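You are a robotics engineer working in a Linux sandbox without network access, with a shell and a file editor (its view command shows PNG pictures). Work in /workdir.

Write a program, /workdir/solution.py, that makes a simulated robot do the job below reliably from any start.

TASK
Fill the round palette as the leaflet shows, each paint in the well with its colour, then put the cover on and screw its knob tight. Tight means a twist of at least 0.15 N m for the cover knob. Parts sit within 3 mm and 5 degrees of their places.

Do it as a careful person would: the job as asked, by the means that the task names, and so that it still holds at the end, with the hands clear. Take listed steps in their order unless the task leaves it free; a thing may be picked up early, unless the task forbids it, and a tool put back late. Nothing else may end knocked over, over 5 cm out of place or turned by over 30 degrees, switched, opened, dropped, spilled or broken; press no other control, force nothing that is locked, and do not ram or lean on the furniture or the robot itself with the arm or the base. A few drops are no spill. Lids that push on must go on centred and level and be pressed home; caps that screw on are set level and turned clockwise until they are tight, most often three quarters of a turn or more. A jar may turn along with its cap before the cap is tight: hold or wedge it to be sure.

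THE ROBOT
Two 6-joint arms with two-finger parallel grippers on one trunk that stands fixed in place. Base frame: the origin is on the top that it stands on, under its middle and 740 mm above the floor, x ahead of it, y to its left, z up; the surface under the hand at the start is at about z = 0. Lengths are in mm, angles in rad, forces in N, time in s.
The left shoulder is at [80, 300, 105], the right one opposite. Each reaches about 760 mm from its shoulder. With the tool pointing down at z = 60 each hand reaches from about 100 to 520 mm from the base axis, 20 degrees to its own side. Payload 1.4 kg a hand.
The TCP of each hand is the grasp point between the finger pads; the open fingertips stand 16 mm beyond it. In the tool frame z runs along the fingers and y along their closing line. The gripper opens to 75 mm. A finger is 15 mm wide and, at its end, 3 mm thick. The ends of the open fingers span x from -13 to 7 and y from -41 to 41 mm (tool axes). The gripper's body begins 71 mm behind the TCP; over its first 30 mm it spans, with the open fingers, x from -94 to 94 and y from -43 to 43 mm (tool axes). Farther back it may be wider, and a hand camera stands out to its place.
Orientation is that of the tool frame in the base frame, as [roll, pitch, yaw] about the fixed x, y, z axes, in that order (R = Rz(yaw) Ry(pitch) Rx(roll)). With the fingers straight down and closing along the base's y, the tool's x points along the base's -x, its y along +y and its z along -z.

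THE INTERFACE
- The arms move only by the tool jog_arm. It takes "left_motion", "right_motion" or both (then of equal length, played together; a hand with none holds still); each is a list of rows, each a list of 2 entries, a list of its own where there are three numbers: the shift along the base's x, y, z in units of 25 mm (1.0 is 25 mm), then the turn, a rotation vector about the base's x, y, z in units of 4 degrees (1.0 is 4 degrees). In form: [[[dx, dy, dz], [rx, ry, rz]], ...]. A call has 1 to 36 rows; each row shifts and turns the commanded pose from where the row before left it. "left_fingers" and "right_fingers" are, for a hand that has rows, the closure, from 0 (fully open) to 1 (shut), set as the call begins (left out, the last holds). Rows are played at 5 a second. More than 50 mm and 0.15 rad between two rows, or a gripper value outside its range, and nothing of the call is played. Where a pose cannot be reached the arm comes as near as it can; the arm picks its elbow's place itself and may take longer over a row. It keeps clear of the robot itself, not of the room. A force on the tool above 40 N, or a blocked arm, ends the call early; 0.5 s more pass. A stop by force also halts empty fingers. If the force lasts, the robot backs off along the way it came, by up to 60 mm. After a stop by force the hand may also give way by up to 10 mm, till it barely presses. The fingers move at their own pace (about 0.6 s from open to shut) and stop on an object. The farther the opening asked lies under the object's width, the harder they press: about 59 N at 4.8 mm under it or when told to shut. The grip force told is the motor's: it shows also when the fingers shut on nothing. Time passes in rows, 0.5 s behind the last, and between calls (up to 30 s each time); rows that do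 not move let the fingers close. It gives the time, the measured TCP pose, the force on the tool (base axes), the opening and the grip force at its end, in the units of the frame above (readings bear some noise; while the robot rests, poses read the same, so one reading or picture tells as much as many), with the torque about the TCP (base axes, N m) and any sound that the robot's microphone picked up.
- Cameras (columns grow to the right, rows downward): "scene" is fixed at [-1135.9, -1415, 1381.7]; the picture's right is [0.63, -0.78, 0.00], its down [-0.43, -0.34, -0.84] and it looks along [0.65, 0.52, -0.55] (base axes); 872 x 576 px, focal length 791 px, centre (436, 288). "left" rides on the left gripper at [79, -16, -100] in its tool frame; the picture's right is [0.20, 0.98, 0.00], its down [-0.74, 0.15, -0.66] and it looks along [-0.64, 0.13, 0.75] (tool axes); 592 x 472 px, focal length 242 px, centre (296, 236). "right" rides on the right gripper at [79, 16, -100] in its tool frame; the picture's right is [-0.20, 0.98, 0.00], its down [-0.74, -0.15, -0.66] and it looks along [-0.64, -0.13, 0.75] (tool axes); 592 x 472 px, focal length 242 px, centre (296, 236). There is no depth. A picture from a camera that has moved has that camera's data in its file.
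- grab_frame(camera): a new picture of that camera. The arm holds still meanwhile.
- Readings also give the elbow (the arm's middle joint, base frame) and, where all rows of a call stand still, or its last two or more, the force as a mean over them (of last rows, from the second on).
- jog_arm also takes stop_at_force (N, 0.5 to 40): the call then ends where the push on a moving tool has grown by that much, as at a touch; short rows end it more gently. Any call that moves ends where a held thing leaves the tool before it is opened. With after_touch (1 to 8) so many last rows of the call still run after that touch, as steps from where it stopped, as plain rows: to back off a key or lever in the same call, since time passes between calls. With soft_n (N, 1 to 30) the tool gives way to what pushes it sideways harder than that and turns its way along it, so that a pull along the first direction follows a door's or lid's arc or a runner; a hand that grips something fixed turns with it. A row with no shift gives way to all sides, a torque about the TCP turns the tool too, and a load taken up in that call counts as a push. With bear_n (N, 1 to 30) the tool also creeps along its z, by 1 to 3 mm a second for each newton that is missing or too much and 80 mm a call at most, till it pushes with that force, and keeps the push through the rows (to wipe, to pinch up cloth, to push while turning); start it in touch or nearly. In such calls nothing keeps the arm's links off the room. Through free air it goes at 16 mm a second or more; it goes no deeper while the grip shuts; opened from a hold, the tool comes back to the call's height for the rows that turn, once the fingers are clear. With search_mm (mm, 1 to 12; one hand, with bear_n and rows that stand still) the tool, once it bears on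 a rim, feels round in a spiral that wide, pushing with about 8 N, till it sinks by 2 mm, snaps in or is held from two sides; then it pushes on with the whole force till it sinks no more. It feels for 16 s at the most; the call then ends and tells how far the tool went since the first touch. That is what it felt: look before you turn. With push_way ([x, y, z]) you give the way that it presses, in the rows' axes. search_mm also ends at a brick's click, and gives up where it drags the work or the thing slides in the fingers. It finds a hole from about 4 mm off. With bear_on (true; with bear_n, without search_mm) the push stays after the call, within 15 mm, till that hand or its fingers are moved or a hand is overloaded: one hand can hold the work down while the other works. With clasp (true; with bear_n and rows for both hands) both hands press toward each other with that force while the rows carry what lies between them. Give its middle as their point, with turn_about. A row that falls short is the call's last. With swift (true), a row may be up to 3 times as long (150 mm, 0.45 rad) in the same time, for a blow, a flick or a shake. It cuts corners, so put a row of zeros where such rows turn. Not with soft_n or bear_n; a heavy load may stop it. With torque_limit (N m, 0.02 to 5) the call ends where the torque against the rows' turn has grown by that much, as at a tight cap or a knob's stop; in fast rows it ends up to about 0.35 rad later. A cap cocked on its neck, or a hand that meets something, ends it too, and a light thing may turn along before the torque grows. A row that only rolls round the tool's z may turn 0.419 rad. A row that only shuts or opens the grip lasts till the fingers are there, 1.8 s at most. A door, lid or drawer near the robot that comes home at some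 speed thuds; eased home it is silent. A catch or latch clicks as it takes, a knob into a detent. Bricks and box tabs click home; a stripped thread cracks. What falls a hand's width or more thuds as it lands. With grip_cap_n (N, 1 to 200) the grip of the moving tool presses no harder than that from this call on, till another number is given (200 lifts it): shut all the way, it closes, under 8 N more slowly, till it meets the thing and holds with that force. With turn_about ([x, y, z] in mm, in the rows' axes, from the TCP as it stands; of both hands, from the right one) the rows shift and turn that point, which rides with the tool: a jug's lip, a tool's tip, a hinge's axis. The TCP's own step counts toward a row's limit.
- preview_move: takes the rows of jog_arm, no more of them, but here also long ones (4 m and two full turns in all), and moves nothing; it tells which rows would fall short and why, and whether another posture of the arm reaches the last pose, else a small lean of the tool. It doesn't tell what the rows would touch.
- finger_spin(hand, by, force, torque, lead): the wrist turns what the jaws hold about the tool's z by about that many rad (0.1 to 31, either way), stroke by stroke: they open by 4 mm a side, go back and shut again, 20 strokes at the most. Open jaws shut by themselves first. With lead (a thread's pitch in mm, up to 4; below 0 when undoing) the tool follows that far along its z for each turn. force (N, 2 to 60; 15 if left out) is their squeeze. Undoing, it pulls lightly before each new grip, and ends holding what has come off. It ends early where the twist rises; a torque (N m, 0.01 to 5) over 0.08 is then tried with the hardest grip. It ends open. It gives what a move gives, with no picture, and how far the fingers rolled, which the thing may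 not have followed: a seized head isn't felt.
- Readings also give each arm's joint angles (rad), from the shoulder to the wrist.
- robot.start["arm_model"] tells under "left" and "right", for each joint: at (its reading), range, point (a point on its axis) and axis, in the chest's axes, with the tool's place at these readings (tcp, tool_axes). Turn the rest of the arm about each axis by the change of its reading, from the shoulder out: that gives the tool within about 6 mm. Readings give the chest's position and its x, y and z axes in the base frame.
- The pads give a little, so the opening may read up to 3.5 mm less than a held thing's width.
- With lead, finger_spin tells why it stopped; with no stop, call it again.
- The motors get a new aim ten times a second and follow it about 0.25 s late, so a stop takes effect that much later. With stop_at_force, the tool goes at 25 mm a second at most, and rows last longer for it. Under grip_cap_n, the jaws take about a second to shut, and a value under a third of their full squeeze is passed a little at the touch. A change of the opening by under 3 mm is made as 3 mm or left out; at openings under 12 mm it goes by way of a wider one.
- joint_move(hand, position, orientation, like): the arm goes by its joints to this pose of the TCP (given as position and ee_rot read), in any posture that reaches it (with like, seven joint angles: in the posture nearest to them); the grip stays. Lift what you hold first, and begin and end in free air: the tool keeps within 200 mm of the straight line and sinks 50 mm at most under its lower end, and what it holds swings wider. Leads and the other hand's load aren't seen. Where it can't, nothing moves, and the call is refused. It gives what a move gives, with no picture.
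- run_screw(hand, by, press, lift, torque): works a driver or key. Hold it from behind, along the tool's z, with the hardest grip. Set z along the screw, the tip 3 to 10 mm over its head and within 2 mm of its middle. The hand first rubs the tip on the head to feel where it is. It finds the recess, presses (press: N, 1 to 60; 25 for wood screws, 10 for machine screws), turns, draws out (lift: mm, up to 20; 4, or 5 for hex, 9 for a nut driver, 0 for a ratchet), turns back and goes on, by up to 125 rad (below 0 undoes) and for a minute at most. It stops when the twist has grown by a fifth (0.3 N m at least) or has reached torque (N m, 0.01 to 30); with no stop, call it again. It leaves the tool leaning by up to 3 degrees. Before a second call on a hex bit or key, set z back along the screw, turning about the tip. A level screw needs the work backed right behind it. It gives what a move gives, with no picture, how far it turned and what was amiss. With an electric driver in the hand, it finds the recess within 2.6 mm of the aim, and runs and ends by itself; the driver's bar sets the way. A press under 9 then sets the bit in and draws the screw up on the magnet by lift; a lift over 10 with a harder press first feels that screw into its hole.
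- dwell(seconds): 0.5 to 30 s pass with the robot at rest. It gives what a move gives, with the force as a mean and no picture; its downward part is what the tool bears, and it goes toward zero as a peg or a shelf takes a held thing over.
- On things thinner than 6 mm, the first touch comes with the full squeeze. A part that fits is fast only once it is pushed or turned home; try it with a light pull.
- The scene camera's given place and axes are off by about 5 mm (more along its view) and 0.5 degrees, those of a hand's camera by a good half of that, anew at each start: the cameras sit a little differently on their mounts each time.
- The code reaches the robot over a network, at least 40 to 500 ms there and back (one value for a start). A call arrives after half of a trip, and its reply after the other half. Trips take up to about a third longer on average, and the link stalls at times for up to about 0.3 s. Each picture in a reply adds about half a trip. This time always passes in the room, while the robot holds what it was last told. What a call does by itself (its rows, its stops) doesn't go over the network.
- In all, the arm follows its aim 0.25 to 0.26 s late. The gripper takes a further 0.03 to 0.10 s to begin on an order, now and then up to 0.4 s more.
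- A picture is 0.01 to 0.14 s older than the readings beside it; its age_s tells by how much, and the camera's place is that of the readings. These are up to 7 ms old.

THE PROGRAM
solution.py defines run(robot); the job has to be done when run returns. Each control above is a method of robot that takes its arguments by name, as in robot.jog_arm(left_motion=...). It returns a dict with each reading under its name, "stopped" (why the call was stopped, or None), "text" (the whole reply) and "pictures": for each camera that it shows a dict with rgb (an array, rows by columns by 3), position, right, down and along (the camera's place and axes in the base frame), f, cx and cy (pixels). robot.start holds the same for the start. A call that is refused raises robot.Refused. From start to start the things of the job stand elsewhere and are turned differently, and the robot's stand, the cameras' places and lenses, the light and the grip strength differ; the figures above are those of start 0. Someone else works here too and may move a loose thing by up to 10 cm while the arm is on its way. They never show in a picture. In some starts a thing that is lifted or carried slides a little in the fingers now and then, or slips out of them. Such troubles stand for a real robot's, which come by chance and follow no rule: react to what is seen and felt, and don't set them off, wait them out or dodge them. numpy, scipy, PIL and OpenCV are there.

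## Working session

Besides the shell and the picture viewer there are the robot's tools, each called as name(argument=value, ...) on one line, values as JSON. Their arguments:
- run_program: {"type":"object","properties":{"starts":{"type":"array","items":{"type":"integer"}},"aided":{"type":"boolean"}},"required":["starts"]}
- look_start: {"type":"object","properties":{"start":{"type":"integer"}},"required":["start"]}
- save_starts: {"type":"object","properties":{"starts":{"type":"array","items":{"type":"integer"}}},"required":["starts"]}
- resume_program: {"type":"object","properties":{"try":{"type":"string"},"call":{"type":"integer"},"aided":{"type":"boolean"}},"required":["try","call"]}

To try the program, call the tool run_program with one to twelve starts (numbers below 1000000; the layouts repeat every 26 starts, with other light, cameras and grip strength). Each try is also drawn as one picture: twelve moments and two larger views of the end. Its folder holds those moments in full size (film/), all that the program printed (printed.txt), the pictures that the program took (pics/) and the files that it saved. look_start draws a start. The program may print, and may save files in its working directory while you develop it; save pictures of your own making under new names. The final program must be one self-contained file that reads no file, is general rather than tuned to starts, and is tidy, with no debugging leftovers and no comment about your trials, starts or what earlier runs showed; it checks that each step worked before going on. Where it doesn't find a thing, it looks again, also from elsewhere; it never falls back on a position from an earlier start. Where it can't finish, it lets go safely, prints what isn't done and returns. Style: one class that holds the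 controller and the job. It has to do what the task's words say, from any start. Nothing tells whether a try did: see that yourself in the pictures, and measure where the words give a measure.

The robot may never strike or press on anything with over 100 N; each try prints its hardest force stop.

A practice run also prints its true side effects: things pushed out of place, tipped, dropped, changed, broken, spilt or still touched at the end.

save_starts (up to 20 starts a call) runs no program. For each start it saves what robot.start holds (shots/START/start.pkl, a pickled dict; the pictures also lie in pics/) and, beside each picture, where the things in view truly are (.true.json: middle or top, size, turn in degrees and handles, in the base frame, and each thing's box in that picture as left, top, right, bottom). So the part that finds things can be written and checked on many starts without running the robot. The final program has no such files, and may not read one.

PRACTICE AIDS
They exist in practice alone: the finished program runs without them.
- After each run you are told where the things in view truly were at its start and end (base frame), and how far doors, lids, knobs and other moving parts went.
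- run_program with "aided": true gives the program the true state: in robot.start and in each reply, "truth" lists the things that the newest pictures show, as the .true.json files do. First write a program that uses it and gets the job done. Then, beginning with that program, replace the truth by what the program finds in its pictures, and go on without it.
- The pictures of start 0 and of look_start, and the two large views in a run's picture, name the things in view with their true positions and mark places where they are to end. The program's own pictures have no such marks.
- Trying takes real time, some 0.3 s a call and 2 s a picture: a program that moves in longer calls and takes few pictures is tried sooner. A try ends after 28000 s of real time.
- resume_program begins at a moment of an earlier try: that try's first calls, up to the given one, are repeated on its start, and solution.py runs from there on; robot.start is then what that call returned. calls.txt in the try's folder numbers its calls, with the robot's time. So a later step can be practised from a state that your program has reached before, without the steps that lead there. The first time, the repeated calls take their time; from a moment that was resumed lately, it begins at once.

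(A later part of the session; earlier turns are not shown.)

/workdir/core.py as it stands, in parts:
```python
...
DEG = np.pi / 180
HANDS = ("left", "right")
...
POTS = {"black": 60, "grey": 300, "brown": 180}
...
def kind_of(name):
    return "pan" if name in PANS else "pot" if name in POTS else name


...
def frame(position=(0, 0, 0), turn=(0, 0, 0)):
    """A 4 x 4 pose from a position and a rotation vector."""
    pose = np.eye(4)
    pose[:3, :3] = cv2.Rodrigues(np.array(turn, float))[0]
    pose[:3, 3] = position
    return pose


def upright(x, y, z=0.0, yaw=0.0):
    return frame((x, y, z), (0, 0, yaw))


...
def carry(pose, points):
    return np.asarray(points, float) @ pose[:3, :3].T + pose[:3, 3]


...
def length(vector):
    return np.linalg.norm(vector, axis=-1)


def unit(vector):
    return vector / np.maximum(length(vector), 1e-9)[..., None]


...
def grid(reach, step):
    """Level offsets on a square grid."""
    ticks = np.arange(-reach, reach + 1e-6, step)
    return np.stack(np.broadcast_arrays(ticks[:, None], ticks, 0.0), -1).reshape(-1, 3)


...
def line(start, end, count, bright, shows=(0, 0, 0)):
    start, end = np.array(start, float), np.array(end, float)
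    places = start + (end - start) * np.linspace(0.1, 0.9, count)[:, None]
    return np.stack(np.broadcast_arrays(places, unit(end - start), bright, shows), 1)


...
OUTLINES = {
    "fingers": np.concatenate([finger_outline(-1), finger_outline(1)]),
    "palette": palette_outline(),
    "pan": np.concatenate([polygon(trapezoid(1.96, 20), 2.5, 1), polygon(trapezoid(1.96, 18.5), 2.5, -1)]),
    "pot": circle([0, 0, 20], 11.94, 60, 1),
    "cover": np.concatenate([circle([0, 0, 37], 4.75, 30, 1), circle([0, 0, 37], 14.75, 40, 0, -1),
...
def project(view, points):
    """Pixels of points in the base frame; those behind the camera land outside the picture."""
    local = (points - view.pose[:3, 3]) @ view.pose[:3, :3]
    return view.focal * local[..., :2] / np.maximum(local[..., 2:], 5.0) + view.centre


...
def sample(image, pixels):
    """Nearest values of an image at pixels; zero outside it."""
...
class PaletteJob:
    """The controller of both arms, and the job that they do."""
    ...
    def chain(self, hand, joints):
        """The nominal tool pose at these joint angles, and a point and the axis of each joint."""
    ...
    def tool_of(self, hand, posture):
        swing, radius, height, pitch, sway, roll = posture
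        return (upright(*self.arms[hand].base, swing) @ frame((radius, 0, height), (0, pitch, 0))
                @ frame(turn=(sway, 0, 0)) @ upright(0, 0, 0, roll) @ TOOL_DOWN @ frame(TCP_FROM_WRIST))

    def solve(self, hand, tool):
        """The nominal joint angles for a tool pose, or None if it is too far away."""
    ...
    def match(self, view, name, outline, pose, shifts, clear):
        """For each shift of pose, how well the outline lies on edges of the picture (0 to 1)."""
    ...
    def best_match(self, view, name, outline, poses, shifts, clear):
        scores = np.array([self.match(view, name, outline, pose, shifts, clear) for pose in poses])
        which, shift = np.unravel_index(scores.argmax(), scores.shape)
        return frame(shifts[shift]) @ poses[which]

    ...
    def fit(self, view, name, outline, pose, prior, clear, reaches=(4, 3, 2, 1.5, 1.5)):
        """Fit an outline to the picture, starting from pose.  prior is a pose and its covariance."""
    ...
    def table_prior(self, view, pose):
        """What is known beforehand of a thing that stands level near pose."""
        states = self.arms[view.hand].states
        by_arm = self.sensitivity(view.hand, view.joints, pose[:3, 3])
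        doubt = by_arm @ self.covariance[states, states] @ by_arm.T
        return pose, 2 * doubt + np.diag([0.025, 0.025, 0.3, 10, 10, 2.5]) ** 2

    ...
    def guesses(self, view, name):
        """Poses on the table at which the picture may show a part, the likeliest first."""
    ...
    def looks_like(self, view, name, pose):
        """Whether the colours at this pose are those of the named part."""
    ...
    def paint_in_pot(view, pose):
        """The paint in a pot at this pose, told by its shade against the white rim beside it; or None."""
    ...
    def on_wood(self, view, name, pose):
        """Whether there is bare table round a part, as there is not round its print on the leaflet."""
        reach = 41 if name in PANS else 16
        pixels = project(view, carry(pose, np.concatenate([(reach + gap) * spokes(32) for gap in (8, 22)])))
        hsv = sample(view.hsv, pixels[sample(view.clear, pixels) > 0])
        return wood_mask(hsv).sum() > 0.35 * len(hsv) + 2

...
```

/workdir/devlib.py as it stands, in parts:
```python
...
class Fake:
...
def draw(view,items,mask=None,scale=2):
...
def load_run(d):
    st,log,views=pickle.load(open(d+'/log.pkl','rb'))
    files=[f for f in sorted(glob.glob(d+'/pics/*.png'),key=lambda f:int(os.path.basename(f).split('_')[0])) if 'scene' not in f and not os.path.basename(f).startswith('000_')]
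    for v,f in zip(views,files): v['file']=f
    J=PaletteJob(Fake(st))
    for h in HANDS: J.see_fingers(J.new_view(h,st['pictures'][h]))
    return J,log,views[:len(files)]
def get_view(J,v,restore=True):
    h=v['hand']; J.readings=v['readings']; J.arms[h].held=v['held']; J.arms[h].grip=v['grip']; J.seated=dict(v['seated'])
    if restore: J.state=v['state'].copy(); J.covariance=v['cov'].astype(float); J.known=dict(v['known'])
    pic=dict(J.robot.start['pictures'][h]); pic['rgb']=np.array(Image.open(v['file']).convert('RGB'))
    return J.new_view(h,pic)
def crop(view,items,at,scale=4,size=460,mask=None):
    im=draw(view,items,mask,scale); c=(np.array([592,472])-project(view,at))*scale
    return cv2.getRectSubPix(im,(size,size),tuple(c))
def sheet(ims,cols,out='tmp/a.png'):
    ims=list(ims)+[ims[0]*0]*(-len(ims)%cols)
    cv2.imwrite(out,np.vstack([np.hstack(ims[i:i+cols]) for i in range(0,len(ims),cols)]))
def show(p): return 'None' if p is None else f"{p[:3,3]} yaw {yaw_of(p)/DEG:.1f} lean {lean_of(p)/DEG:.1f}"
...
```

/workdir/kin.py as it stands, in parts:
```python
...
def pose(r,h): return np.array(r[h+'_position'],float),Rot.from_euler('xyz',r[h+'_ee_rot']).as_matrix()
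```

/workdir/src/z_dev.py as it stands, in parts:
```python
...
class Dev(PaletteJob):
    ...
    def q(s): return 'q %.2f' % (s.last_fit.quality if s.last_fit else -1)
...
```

run_program(starts=[0], aided=true)

```text
start 0: the program ran to its end; ended at 19 s after 312 calls; force stops 0; side effects: none; picture: runs/016_start0/film.png
truly, at the start (base frame, mm): round palette middle [337.0, -202.0, 35.0], turned -99.0 degrees; blue paint pan middle [170.0, -81.0, 10.0], turned -1.0 degrees; red paint pan middle [376.0, -13.0, 10.0], turned -1.0 degrees; green paint pan middle [473.0, -15.0, 10.0], turned 12.0 degrees; yellow paint pan middle [216.0, 21.0, 10.0], turned 1.0 degrees; purple paint pan middle [289.0, -14.0, 10.0], turned -13.0 degrees; orange paint pan middle [470.0, 85.0, 10.0], turned -5.0 degrees; teal paint pan middle [245.0, 189.0, 10.0], turned -12.0 degrees; pink paint pan middle [353.0, 81.0, 10.0], turned -27.0 degrees; grey paint pot middle [210.0, -369.0, 10.0], turned -91.0 degrees; black paint pot middle [210.0, -429.0, 10.0], turned -61.0 degrees; brown paint pot middle [223.0, -505.0, 10.0], turned -103.0 degrees; palette cover middle [408.0, -466.0, 18.0], turned -92.0 degrees; cover knob middle [462.0, 195.0, 9.0], turned -96.0 degrees; palette leaflet middle [644.0, -154.0, 133.0], turned -92.0 degrees; saucer middle [57.0, -535.0, 14.0], turned -90.0 degrees
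truly, at the end (base frame, mm): round palette middle [337.0, -202.0, 35.0], turned -99.0 degrees; blue paint pan middle [170.0, -81.0, 10.0], turned -1.0 degrees; red paint pan middle [376.0, -13.0, 10.0], turned -1.0 degrees; green paint pan middle [473.0, -15.0, 10.0], turned 12.0 degrees; yellow paint pan middle [216.0, 21.0, 10.0], turned 1.0 degrees; purple paint pan middle [289.0, -14.0, 10.0], turned -13.0 degrees; orange paint pan middle [470.0, 85.0, 10.0], turned -5.0 degrees; teal paint pan middle [245.0, 189.0, 10.0], turned -12.0 degrees; pink paint pan middle [353.0, 81.0, 10.0], turned -27.0 degrees; grey paint pot middle [210.0, -369.0, 10.0], turned -91.0 degrees; black paint pot middle [210.0, -429.0, 10.0], turned -61.0 degrees; brown paint pot middle [223.0, -505.0, 10.0], turned -103.0 degrees; palette cover middle [408.0, -466.0, 18.0], turned -92.0 degrees; cover knob middle [462.0, 195.0, 9.0], turned -96.0 degrees; saucer middle [57.0, -535.0, 14.0], turned -90.0 degrees; palette leaflet middle [644.0, -154.0, 133.0], turned -92.0 degrees
310 51.220277070999146
```

```bash
cd /workdir && cat > dev34.py <<'E'
import re
from devlib import *
R=pickle.load(open('runs/016_start0/rays.pkl','rb'))
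st=pickle.load(open('shots/0/start.pkl','rb')); J=PaletteJob(Fake(st))
def parse(r):
    if r is None: return set(),''
    head=r.split('(')[0]; rows=set()
    for a,b in re.findall(r'(\d+)(?:\s*(?:-|to)\s*(\d+))?',head): rows|=set(range(int(a)-1,int(b or a)))
    return rows, r.split(':')[1].split(';')[0].strip() if ':' in r else r
if __name__=='__main__':
    for i in (0,4,13,60,250,260): print(R[i][2] and R[i][2][:250])
    k=0
    for z in (20,55,90,135):
        for p in (-20,0,12,24,36):
            s=''
            for r in range(9):
                h,P,t=R[k]; k+=1; rows,why=parse(t)
                if not rows: s+='    -  '; continue
                T=J.tool_of(h,P[min(rows)]); s+='%5.0f%s '%(length(T[:2,3]-J.arms[h].base[:2]),'b' if 'body' in why else 'j' if 'joint' in why else '?')
            print('z',z,'pitch %3d'%p,s)
    print(set(parse(t)[1] for h,P,t in R))
    k=220
    for h in HANDS:
      for z in (20,70,140):
        for rad in (190,250,320):
            s=''
            for r in range(5):
                _,P,t=R[k]; k+=1; rows,why=parse(t)
                s+='      -   ' if not rows else ' %4.0f..%4.0f'%(abs(P[min(rows),0])/DEG,abs(P[max(rows),0])/DEG)
            print(h,z,rad,s)
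E
python3 dev34.py
```

```text
row 27, 28, 29, 30, 31, 32, 33, 34, 35, 36 (row 27: the arm would meet the robot's body; short by 6.0 mm and 0.0 rad; no clear posture reaches the last pose from here)
row 9, 10, 11, 12, 13, 14, 15, 16, 17, 18, 19, 20, 21, 22, 23, 24, 25, 26, 27, 28, 29, 30, 31, 32, 33, 34, 35, 36 (row 9: the arm would meet the robot's body; short by 3.0 mm and 0.0 rad; no clear posture reaches the last pose from here)
row 12, 13, 14, 15, 16, 17, 18, 19, 20, 21, 22, 23, 24, 25, 26, 27, 28, 29, 30, 31, 32, 33, 34, 35, 36 (row 12: the arm would meet the robot's body; short by 4.0 mm and 0.0 rad; no clear posture reaches the last pose from here)
row 24, 25, 26, 27, 28, 29, 30, 31, 32, 33, 34, 35, 36 (row 24: the arm would meet the robot's body; short by 3.0 mm and 0.0 rad; no clear posture reaches the last pose from here)
None
row 19, 20, 21, 22, 23, 24, 25, 26, 27, 28, 29, 30, 31, 32, 33, 34, 35, 36 (row 19: the arm would meet the robot's body; short by 7.0 mm and 0.017 rad; another posture of the arm reaches the last pose)
z 20 pitch -20   152b   134b   125b   120b   198b   174b   119b   134b   158b 
z 20 pitch   0   142b   118b   113b    90b   160b   137b   108b   118b   142b 
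z 20 pitch  12   132b   103b    98b    74b   132b   121b    98b   103b   132b 
z 20 pitch  24   111b    90b    86b    62b   108b    97b    86b    90b   117b 
z 20 pitch  36    98b    75b    72b    55b    89b    72b    72b    75b    98b 
z 55 pitch -20   158b   140b   131b   108b   192b   168b   131b   140b   164b 
z 55 pitch   0   142b   118b   113b    90b   142b   125b   113b   118b   142b 
z 55 pitch  12   126b   103b    98b    80b   114b   104b    98b   103b   126b 
z 55 pitch  24   111b    95b    86b    74b    90b    74b    86b    95b   111b 
z 55 pitch  36   261j   244j   227j    66b    83b    66b   227j   244j   261j 
z 90 pitch -20   158b   128b   119b    97b   168b   144b   119b   128b   158b 
z 90 pitch   0   125b   107b   102b    90b   106b    90b    97b   107b   125b 
z 90 pitch  12   109b    97b    93b    86b    90b    86b    93b    97b   109b 
z 90 pitch  24   269j   250j    91b    85b    78b    85b    91b   250j   269j 
z 90 pitch  36   261j   244j   227j   214j   209j   214j   227j   244j   261j 
z 135 pitch -20   106b    90b    86b    79b    84b    79b    86b    90b   106b 
z 135 pitch   0   137j   118j    97j    78j    70j    78j    97j   118j   137j 
z 135 pitch  12   279j   259j   150j   121j   108j   121j   150j   259j   279j 
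z 135 pitch  24   269j   250j   231j   216j   210j   216j   231j   250j   269j 
z 135 pitch  36   261j   244j   227j   214j   209j   214j   227j   244j   261j 
{'', "the arm would meet the robot's body", 'joint 4 at its end (1 is at the shoulder)'}
left 20 190       -         -      45.. 145      -      79.. 134
left 20 250    85.. 145   91.. 145   88.. 145   82.. 145   82.. 145
left 20 320    88.. 145   85.. 145   85.. 145   76.. 145   82.. 145
left 70 190       -         -         -         -      82.. 102
left 70 250    96.. 145   96.. 145   91.. 145   94.. 145   85.. 145
left 70 320    94.. 145   88.. 145   91.. 145   79.. 145   85.. 145
left 140 190       -         -         -         -         -   
left 140 250   105.. 145  102.. 145   96.. 145  105.. 145   88.. 145
left 140 320    96.. 145   94.. 145   96.. 145   91.. 145   91.. 145
right 20 190    79.. 134      -      45.. 145      -         -   
right 20 250    82.. 145   82.. 145   88.. 145   91.. 145   85.. 145
right 20 320    82.. 145   76.. 145   85.. 145   85.. 145   88.. 145
right 70 190    82.. 102      -         -         -         -   
right 70 250    85.. 145   94.. 145   91.. 145   96.. 145   94.. 145
right 70 320    85.. 145   79.. 145   91.. 145   88.. 145   94.. 145
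right 140 190       -         -         -         -         -   
right 140 250    88.. 145  105.. 145   96.. 145  102.. 145  105.. 145
right 140 320    91.. 145   91.. 145   96.. 145   94.. 145   96.. 145
```

```bash
cd /workdir && cat > dev35.py <<'E'
from dev34 import *
from scipy.optimize import least_squares
B=[];Pp=[]
for k,(h,P,t) in enumerate(R):
    rows,why=parse(t)
    if not rows or 'body' not in why or min(rows)==0: continue
    i=min(rows); T=J.tool_of(h,(P[i]+P[i-1])/2); q=J.solve(h,T)
    (B if k<220 else Pp).append((h,T,q,(P[i]+P[i-1])/2))
def seg(p,a,b):
    t=np.clip(((p-a)@(b-a))/((b-a)@(b-a)),0,1); return length(p-a-t[...,None]*(b-a))
def spheres(x,h):
    s=x.reshape(-1,4).copy()
    if h=='left': s[:,1]*=-1
    return s
def gap(x,h,T,q):
    s=spheres(x[5:],h); c=carry(T,s[:,:3]); _,pts,_=J.chain(h,q); b=J.arms[h].base
    out=np.array([np.cos(q[0]),np.sin(q[0]),0])
    d1=seg(c,b*[1,1,0]+x[0]*out,b*[1,1,0]+x[0]*out+[0,0,x[1]])-x[2]
    return np.r_[d1-s[:,3]]
print(J.arms['right'].base,J.arms['left'].base,len(B),len(Pp))
best=None
for init in ([79,16,-100,30,-40,0,-80,55,0,0,-130,40],[79,16,-100,30,-60,0,-75,50,-20,0,-75,50,0,0,-10,20],[79,16,-100,30,-50,25,-70,30,-50,-25,-70,30]):
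    x0=np.r_[10,100,45,0,0,init].astype(float)
    f=lambda x:np.r_[[gap(x,h,T,q).min() for h,T,q,_ in B],0.03*(x-x0)]
    r=least_squares(f,x0,loss='soft_l1',f_scale=3); e=r.fun[:len(B)]
    print(r.x[:3],'\n',r.x[5:].reshape(-1,4),'\n rms',e.std(),np.percentile(e,[0,5,95,100]))
    for j in np.argsort(-np.abs(e))[:8]: print('   ',B[j][0],B[j][1][2,3].round(),(B[j][3][3:]/DEG).round(),e[j].round(1),gap(r.x,*B[j][:3]).argmin())
    s0=r.x[5:]
    def g(y):
        return [ (seg(carry(T,spheres(s0,h)[:,:3]),np.array([y[0],0,0]),np.array([y[0]+y[3],0,y[1]]))-y[2]-spheres(s0,h)[:,3]).min() for h,T,q,_ in Pp]
    r2=least_squares(g,[0,200,50,0],loss='soft_l1',f_scale=3); print(' pole',r2.x,np.percentile(r2.fun,[0,5,50,95,100]))
E
python3 dev35.py
```

```text
[  60.  -299.9  104.9] [ 60.  300.1 104.9] 163 64
[ 25.46 111.72  38.84] 
 [[  69.93   10.68  -89.96   28.46]
 [ -29.08    0.16  -60.47   56.88]
 [  -4.32    3.77 -131.04   33.49]] 
 rms 7.010887009357925 [-18.34  -8.68  13.2   21.55]
    right 90.0 [   0.   20. -112.] 21.5 1
    right 90.0 [  0. -20. 112.] 21.3 1
    right 20.0 [36.  0. 84.] -18.3 1
    right 20.0 [ 36.   0. -84.] -18.1 1
    right 135.0 [-20.   0.   0.] 17.0 1
    right 90.0 [12.  0.  0.] 16.2 0
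    right 90.0 [ 24.   0. -28.] 15.5 1
    right 90.0 [24.  0. 28.] 15.3 1
 pole [ 69.85 193.42   9.66 -85.96] [-25.01 -19.16   0.29  13.09  18.39]
[ 26.85 113.73  39.85] 
 [[ 70.16  11.57 -92.95  26.11]
 [-65.56   0.55 -71.61  49.63]
 [-19.64  -0.1  -59.59  49.4 ]
 [ 12.3    0.6  -30.9   19.7 ]] 
 rms 4.845503657670611 [-14.12 -11.25   7.45  10.87]
    right 20.0 [ 36.   0. -28.] -14.1 3
    right 20.0 [ 24.   0. -28.] -13.3 2
    right 20.0 [  0. -20. 112.] -12.7 1
    right 20.0 [ 36.   0. -84.] -12.1 2
    right 20.0 [36.  0. 84.] -11.9 2
    right 90.0 [-20.   0. -28.] -11.8 2
    right 20.0 [   0.   20. -112.] -11.7 1
    right 20.0 [ 12.   0. -28.] -11.5 2
 pole [ 74.9  186.62  -0.24 -74.98] [-35.11 -25.06   0.13  18.33  22.44]
[ 33.46 117.69  45.67] 
 [[ 66.07  10.39 -94.44  17.32]
 [-57.1    0.19 -71.88  38.51]
 [-15.46   0.15 -53.75  34.78]] 
 rms 5.214434050403959 [-16.21 -10.88   8.17  13.25]
    right 20.0 [ 24.   0. -28.] -16.2 2
    right 20.0 [ 36.   0. -28.] -16.0 2
    right 90.0 [-20.   0. -28.] -14.5 2
    right 20.0 [ 12.   0. -28.] -13.5 2
    right 55.0 [36.  0.  0.] 13.2 0
    right 20.0 [ -20.    0. -112.] -11.8 1
    right 20.0 [36.  0. 84.] -11.5 2
    right 90.0 [ 0. 20. 56.] -11.3 2
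 pole [ 80.98 210.52  10.   -88.67] [-28.77 -20.47   0.52  19.86  24.17]
```

```bash
cd /workdir && cat > dev35.py <<'E'
from dev34 import *
from scipy.optimize import least_squares
B=[];Pp=[];S=[]
def mirror(h,T):
    if h=='right': return T
    M=np.diag([1,-1,1,1.]); return M@T@M
for k,(h,P,t) in enumerate(R):
    rows,why=parse(t)
    if not rows or 'body' not in why or min(rows)==0: continue
    i=min(rows); p=(P[i]+P[i-1])/2; T=mirror(h,J.tool_of(h,p))
    if k<220: T=frame((-60,300,0))@T; B.append((T,J.solve(h,J.tool_of(h,p))[1],p))
    else: Pp.append((T,0,p))
TB=np.array([b[0] for b in B]); Q=np.array([b[1] for b in B]); TP=np.array([b[0] for b in Pp])
def cen(T,s): return np.einsum('nij,kj->nki',T[:,:3,:3],s[:,:3])+T[:,None,:3,3]
def gap(x):
    s=x[5:].reshape(-1,4); c=cen(TB,s)
    # rounded box: front x0, half width x1, top x2, rounding x3
    d=np.stack([c[...,0]-x[0],np.abs(c[...,1])-x[1],c[...,2]-x[2]],-1).clip(0)
    return length(d)-x[3]-s[:,3]
rng=np.random.default_rng(0)
for n,init in enumerate(([79,16,-100,25,-60,0,-75,40,-15,0,-65,40],[79,16,-100,25,-60,0,-75,40,-15,0,-65,40,-44,0,-166,35],[79,16,-100,25,-70,25,-65,20,-70,-25,-65,20,-10,25,-65,20,-10,-25,-65,20,-44,0,-166,35])):
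  res=[]
  for tr in range(12):
    x0=np.r_[20,10,105,35,0,init].astype(float)
    f=lambda x:np.r_[gap(x).min(1),0.02*(x-x0)]
    res.append(least_squares(f,x0+rng.normal(0,8,len(x0)),loss='soft_l1',f_scale=3))
  r=min(res,key=lambda r:r.cost); e=r.fun[:len(B)]
  print(r.x[:4],'\n',r.x[5:].reshape(-1,4),'\n rms',e.std(),np.percentile(e,[0,5,95,100]),np.bincount(gap(r.x).argmin(1)))
  for j in np.argsort(-np.abs(e))[:5]: print('   ',B[j][0][2,3].round(),(B[j][2][3:]/DEG).round(),e[j].round(1),gap(r.x)[j].argmin())
  s=r.x[5:].reshape(-1,4); c=cen(TP,s)
  def g(y): return (np.hypot(c[...,0]-y[0]-y[1]*c[...,2],c[...,1])-y[2]-y[3]*c[...,2]-s[:,3]).min(1)
  r2=least_squares(g,[0,0,50,0],loss='soft_l1',f_scale=3); print(' pole',r2.x,np.percentile(r2.fun,[0,5,50,95,100]))
E
python3 dev35.py
```

```text
[203.77 -31.38 256.8    5.85] 
 [[  79.     16.   -100.     25.  ]
 [ -44.      0.   -166.25   25.63]
 [ -44.      0.    -65.     25.63]] 
 rms 0.030042988101432935 [-0.03 -0.01  0.01  0.19] [  0 146  17]
    90.0 [  0.  20. 112.] 0.2 1
    20.0 [0. 0. 0.] 0.2 1
    90.0 [   0.  -20. -112.] 0.2 1
    20.0 [0. 0. 0.] 0.2 1
    20.0 [  0. -20.   0.] 0.1 1
 pole [80.42 -0.3  22.85  0.  ] [-27.99 -26.97   0.41  11.77  21.  ]
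[200.48 -49.49 242.21  19.08] 
 [[ -37.43    0.03 -150.4    30.58]
 [ -69.17    2.6  -108.89   31.9 ]
 [ -44.      0.    -64.55   30.51]
 [ -44.     -0.04 -166.18   30.5 ]] 
 rms 0.04726061900039412 [-0.09 -0.04  0.04  0.36] [17  4 87 55]
    20.0 [  0. -20.   0.] 0.4 3
    90.0 [ 0. 20. 56.] 0.3 0
    90.0 [   0.  -20. -112.] 0.2 0
    90.0 [ 0. 20.  0.] 0.2 3
    90.0 [  0. -20.   0.] 0.1 3
 pole [71.84 -0.    6.51  0.03] [-27.27 -24.24  -0.29  62.92  71.52]
[  50.   -130.9   131.09  117.39] 
 [[  17.76    8.44 -122.96   50.91]
 [ -63.92    7.27  -68.92   40.01]
 [ -81.65  -41.86  -56.43   33.99]
 [ -25.72    3.51  -70.27   41.87]
 [ -32.99   -9.24  -59.74   33.07]
 [ -41.42    0.05 -171.33   22.27]] 
 rms 2.32592514744689 [-7.04 -4.05  3.95  6.91] [28 21 19 55 40]
    90.0 [ 0.  0. 28.] -7.0 3
    90.0 [ 24.   0. -28.] 6.9 4
    20.0 [ 0. 20.  0.] 6.7 0
    20.0 [   0.  -20. -112.] 5.8 3
    20.0 [-20.   0.  56.] -5.6 3
 pole [ 0.   -0.12 50.   -0.15] [-35.32 -32.71   1.69  22.73  26.3 ]
```

```bash
cd /workdir && python3 - <<'E'
import re
s=open('dev35.py').read()
s=s.replace("c[...,2]-x[2]],-1).clip(0)\n    return length(d)-x[3]-s[:,3]","c[...,2]-x[2]],-1)\n    return length(d.clip(0))+d.max(-1).clip(None,0)-x[3]-s[:,3]")
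s=s.replace("least_squares(f,x0+rng.normal(0,8,len(x0)),loss","least_squares(f,x0+rng.uniform(-12,12,len(x0)),bounds=(x0-35,x0+35),loss")
s=s.replace("[79,16,-100,25,-70,25,-65,20,-70,-25,-65,20,-10,25,-65,20,-10,-25,-65,20,-44,0,-166,35]","[79,16,-100,25,-70,25,-65,20,-70,-25,-65,20,-10,25,-65,20,-10,-25,-65,20,-44,0,-166,35],[79,16,-100,25,-70,0,-70,35,-15,0,-65,35,-44,0,-110,35,0,0,-10,15]")
open('dev35.py','w').write(s)
E
python3 dev35.py
```

```text
[ 40.68 -25.   121.92  45.2 ] 
 [[  50.33   10.84 -104.26   34.58]
 [ -62.71    0.34  -72.13   40.15]
 [ -20.78    0.11  -57.55   40.47]] 
 rms 4.597849625800693 [-14.53  -9.84   7.07   8.52] [29 44 90]
    90.0 [-20.   0. -28.] -14.5 2
    20.0 [ 24.   0. -28.] -14.4 2
    20.0 [ 36.   0. -28.] -14.1 2
    20.0 [ 12.   0. -28.] -12.4 2
    20.0 [  0. -20. 112.] -10.2 1
 pole [33.75 -0.33 57.8  -0.18] [-37.07 -26.92   0.04  16.42  19.61]
[ 40.68 -25.   121.92  44.14] 
 [[  50.33   10.84 -104.26   35.64]
 [ -62.71    0.34  -72.13   41.21]
 [ -20.78    0.11  -57.55   41.53]
 [ -45.72   -0.41 -168.7    31.25]] 
 rms 4.597853183854908 [-14.53  -9.84   7.07   8.52] [29 44 90]
    90.0 [-20.   0. -28.] -14.5 2
    20.0 [ 24.   0. -28.] -14.4 2
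    20.0 [ 36.   0. -28.] -14.1 2
    20.0 [ 12.   0. -28.] -12.4 2
    20.0 [  0. -20. 112.] -10.2 1
 pole [33.75 -0.33 56.73 -0.18] [-37.07 -26.92   0.04  16.42  19.61]
[ 30.72 -24.95 119.69  49.42] 
 [[  56.1    11.51 -103.66   34.58]
 [ -69.32   29.13  -64.4    18.29]
 [ -76.84  -34.38  -58.79   13.54]
 [ -17.96    4.14  -55.01   40.97]
 [ -19.25  -23.41  -60.69   26.18]
 [ -39.      6.37 -174.34   29.64]] 
 rms 4.036941046981069 [-9.5  -6.05  6.88 12.8 ] [28 19 18 61 36  1]
    90.0 [ 24.   0. -28.] 12.8 3
    55.0 [36.  0.  0.] 11.0 0
    20.0 [36.  0. 84.] -9.5 3
    20.0 [ 24.   0. -28.] -9.5 3
    90.0 [ 24.   0. -56.] 9.5 4
 pole [83.07 -0.68  3.92  0.16] [-35.72 -25.08  -0.18  16.12  17.47]
[ 55.   -25.   127.4   35.85] 
 [[  44.     10.55 -105.54   36.4 ]
 [ -74.36  -29.38  -61.49   14.76]
 [ -24.76    0.27  -70.45   37.74]
 [ -63.81   13.93  -75.     25.71]
 [ -21.24    0.    -38.66   31.18]] 
 rms 4.029026439849999 [-15.75  -6.91   6.     7.61] [27 18 45 18 55]
    20.0 [ 36.   0. -28.] -15.8 4
    20.0 [ 24.   0. -28.] -13.6 4
    55.0 [-20.   0. -28.] -12.1 2
    90.0 [-20.   0. -28.] -10.2 2
    20.0 [36.  0. 84.] -9.1 4
 pole [69.28 -0.58 21.41  0.09] [-34.14 -23.3    0.19  15.97  19.4 ]
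```

```bash
cd /workdir && cat > dev25.py <<'E'
import sys
from devlib import *
d,name,lo,hi=sys.argv[1],sys.argv[2],int(sys.argv[3]),int(sys.argv[4])
J,log,views=load_run('runs/'+d); ims=[]
ref=[v['known'][name] for v in views if name in v['known'] and v['n']>=lo][0]
for v in views:
    if lo<=v['n']<=hi:
        view=get_view(J,v); O=OUTLINES[kind_of(name)]
        px=project(view,ref[:3,3]+[0,0,20])
        if not sample(view.clear,px[None])[0]: continue
        G=[g for g in J.guesses(view,name) if length((g-ref)[:2,3])<25]
        g=G[0] if G else J.best_match(view,name,O,[ref],grid(14,1),view.clear)
        f=J.fit(view,name,O,g,J.table_prior(view,g),view.clear)
        if not f: print(v['n'],'no fit'); continue
        print(v['n'],'guessed',len(G),'q %.2f shown %.2f'%(f.quality,f.shown),J.looks_like(view,name,f.pose),name in POTS and J.paint_in_pot(view,f.pose),'wood',J.on_wood(view,name,f.pose),'steep %.2f'%unit(view.pose[:3,3]-f.pose[:3,3])[2],show(f.pose))
        ims.append(crop(view,[(O,f.pose)] if len(sys.argv)>5 else [],f.pose[:3,3]+[0,0,20],4,300))
sheet(ims,5)
E
python3 dev25.py 015_start13 grey 46 66; cp tmp/a.png tmp/b.png;  python3 dev25.py 015_start4 grey 73 79; python3 -c "
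import cv2,numpy as np
cv2.imwrite('/workdir/tmp/a.png',np.vstack([cv2.imread('/workdir/tmp/b.png'),cv2.imread('/workdir/tmp/a.png')]))"
```

```text
46 guessed 0 q 0.65 shown 1.00 True grey wood True steep 0.90 [ 118.8  -240.01    0.97] yaw 1.3 lean 0.3
52 guessed 0 q 1.00 shown 1.00 True grey wood True steep 0.87 [ 117.33 -239.61    1.44] yaw 1.3 lean 0.7
54 guessed 0 q 0.38 shown 1.00 False None wood True steep 0.87 [ 133.87 -222.03   -0.84] yaw 1.1 lean 0.7
60 guessed 0 q 0.92 shown 1.00 True grey wood True steep 0.88 [ 117.49 -236.85    1.22] yaw 1.2 lean 0.7
73 guessed 1 q 1.00 shown 1.00 True grey wood True steep 0.89 [ 156.05 -329.61    0.58] yaw 0.0 lean 0.3
75 guessed 1 q 1.00 shown 1.00 True grey wood True steep 0.87 [ 155.66 -329.38    0.63] yaw 0.1 lean 0.6
77 guessed 1 q 1.00 shown 1.00 False None wood True steep 0.84 [ 155.39 -329.18    1.32] yaw -0.0 lean 0.5
79 guessed 1 q 1.00 shown 1.00 False None wood True steep 0.84 [ 155.17 -328.97    0.87] yaw -0.0 lean 0.7
```

View /workdir/tmp/a.png

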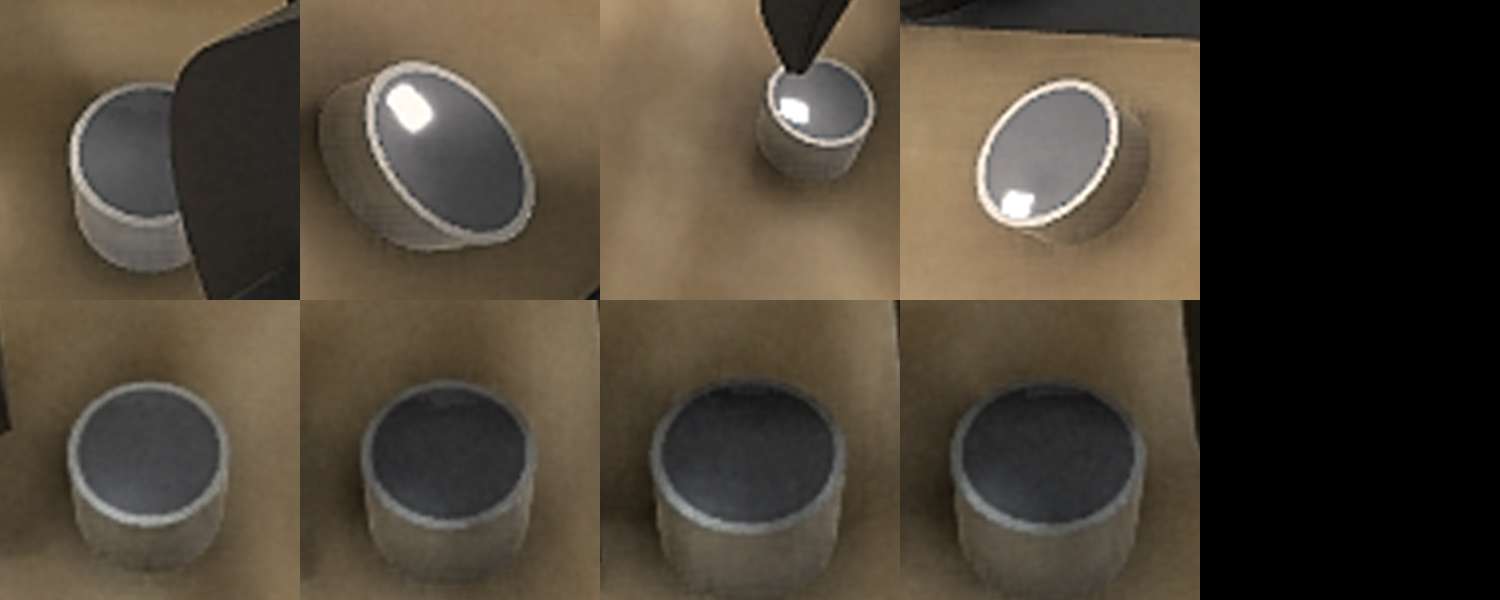

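```bash
cd /workdir && python3 - <<'E'
from devlib import *
J,log,views=load_run('runs/015_start13')
for v in views:
    if v['n'] in (52,60):
        view=get_view(J,v); O=OUTLINES['pot']; ref=upright(117.5,-238)
        print(v['n'],[ (g[:2,3].round(), J.match(view,'grey',O[::2],g,np.zeros((1,3)),view.clear).round(2)) for g in J.guesses(view,'grey')])
        sh=grid(5,0.5); s=J.match(view,'grey',O[::2],ref,sh,view.clear); b=sh[s.argmax()]
        print(s.max(), b, sample(view.hsv,project(view,ref[:3,3]+b+[0,0,20])[None]))
        print(s.reshape(21,21)[max(0,s.argmax()//21-3):s.argmax()//21+4,max(0,s.argmax()%21-3):s.argmax()%21+4])
E
```

```text
52 [(array([ 363., -187.]), array([0.8])), (array([ 162., -418.]), array([0.79])), (array([ 385., -155.]), array([0.72])), (array([ 373., -259.]), array([0.71])), (array([ 348., -232.]), array([0.7])), (array([ 400., -209.]), array([0.67]))]
0.7199517059214818 [ 0.  -2.5  0. ] [[279.93   0.02  70.02]]
[[-0.13  0.02  0.1   0.05  0.05 -0.06 -0.16]
 [-0.13  0.1   0.28  0.41  0.38  0.17 -0.06]
 [ 0.04  0.26  0.59  0.6   0.58  0.33  0.07]
 [ 0.07  0.34  0.63  0.72  0.64  0.39  0.19]
 [ 0.07  0.23  0.32  0.45  0.43  0.2   0.05]
 [-0.03  0.08  0.15  0.19  0.1   0.02 -0.03]
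 [-0.07 -0.05 -0.07 -0.02 -0.03 -0.02 -0.13]]
60 [(array([-186., -255.]), array([0.55])), (array([-170., -279.]), array([0.53])), (array([-191., -235.]), array([0.52])), (array([  40., -204.]), array([0.51])), (array([-215.,  -81.]), array([0.5])), (array([-89., -82.]), array([0.49]))]
0.5922301453317111 [-0.5  0.   0. ] [[340.07   0.02 116.54]]
[[-0.11 -0.05 -0.04  0.01  0.03 -0.09 -0.04]
 [-0.13 -0.02  0.08  0.07  0.12  0.08  0.04]
 [-0.08  0.03  0.18  0.44  0.32  0.23  0.01]
 [-0.02  0.17  0.41  0.59  0.58  0.37  0.02]
 [-0.06  0.11  0.26  0.58  0.58  0.37  0.16]
 [-0.03  0.12  0.23  0.46  0.48  0.31  0.09]
 [-0.06  0.02  0.19  0.14  0.2   0.2   0.11]]
```

```bash
cd /workdir && python3 - <<'E'
from devlib import *
J,log,views=load_run('runs/015_start13'); ims=[]
L=upright(646-96.5-8,-233-2,0,-1*DEG)
for v in views:
    if v['n'] in (58,62,71,73):
        view=get_view(J,v); items=[]
        for lean in (20,25,30):
            t=np.tan(lean*DEG)*265
            items+=[(line((0,s*210,0),(t,s*210,265),20,(0,1,0)),L) for s in (-1,1)]
        items+=[(line((0,-210,0),(0,210,0),40,(0,1,0)),L)]+[(line((0,s*210,0),(193,s*210,0),20,(0,1,0)),L) for s in (-1,1)]
        ims.append(draw(view,items,None,2)[::1,::1]); ims[-1]=cv2.resize(ims[-1],None,fx=.7,fy=.7,interpolation=cv2.INTER_AREA)
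sheet(ims,2)
E
```

```text
(no output)
```

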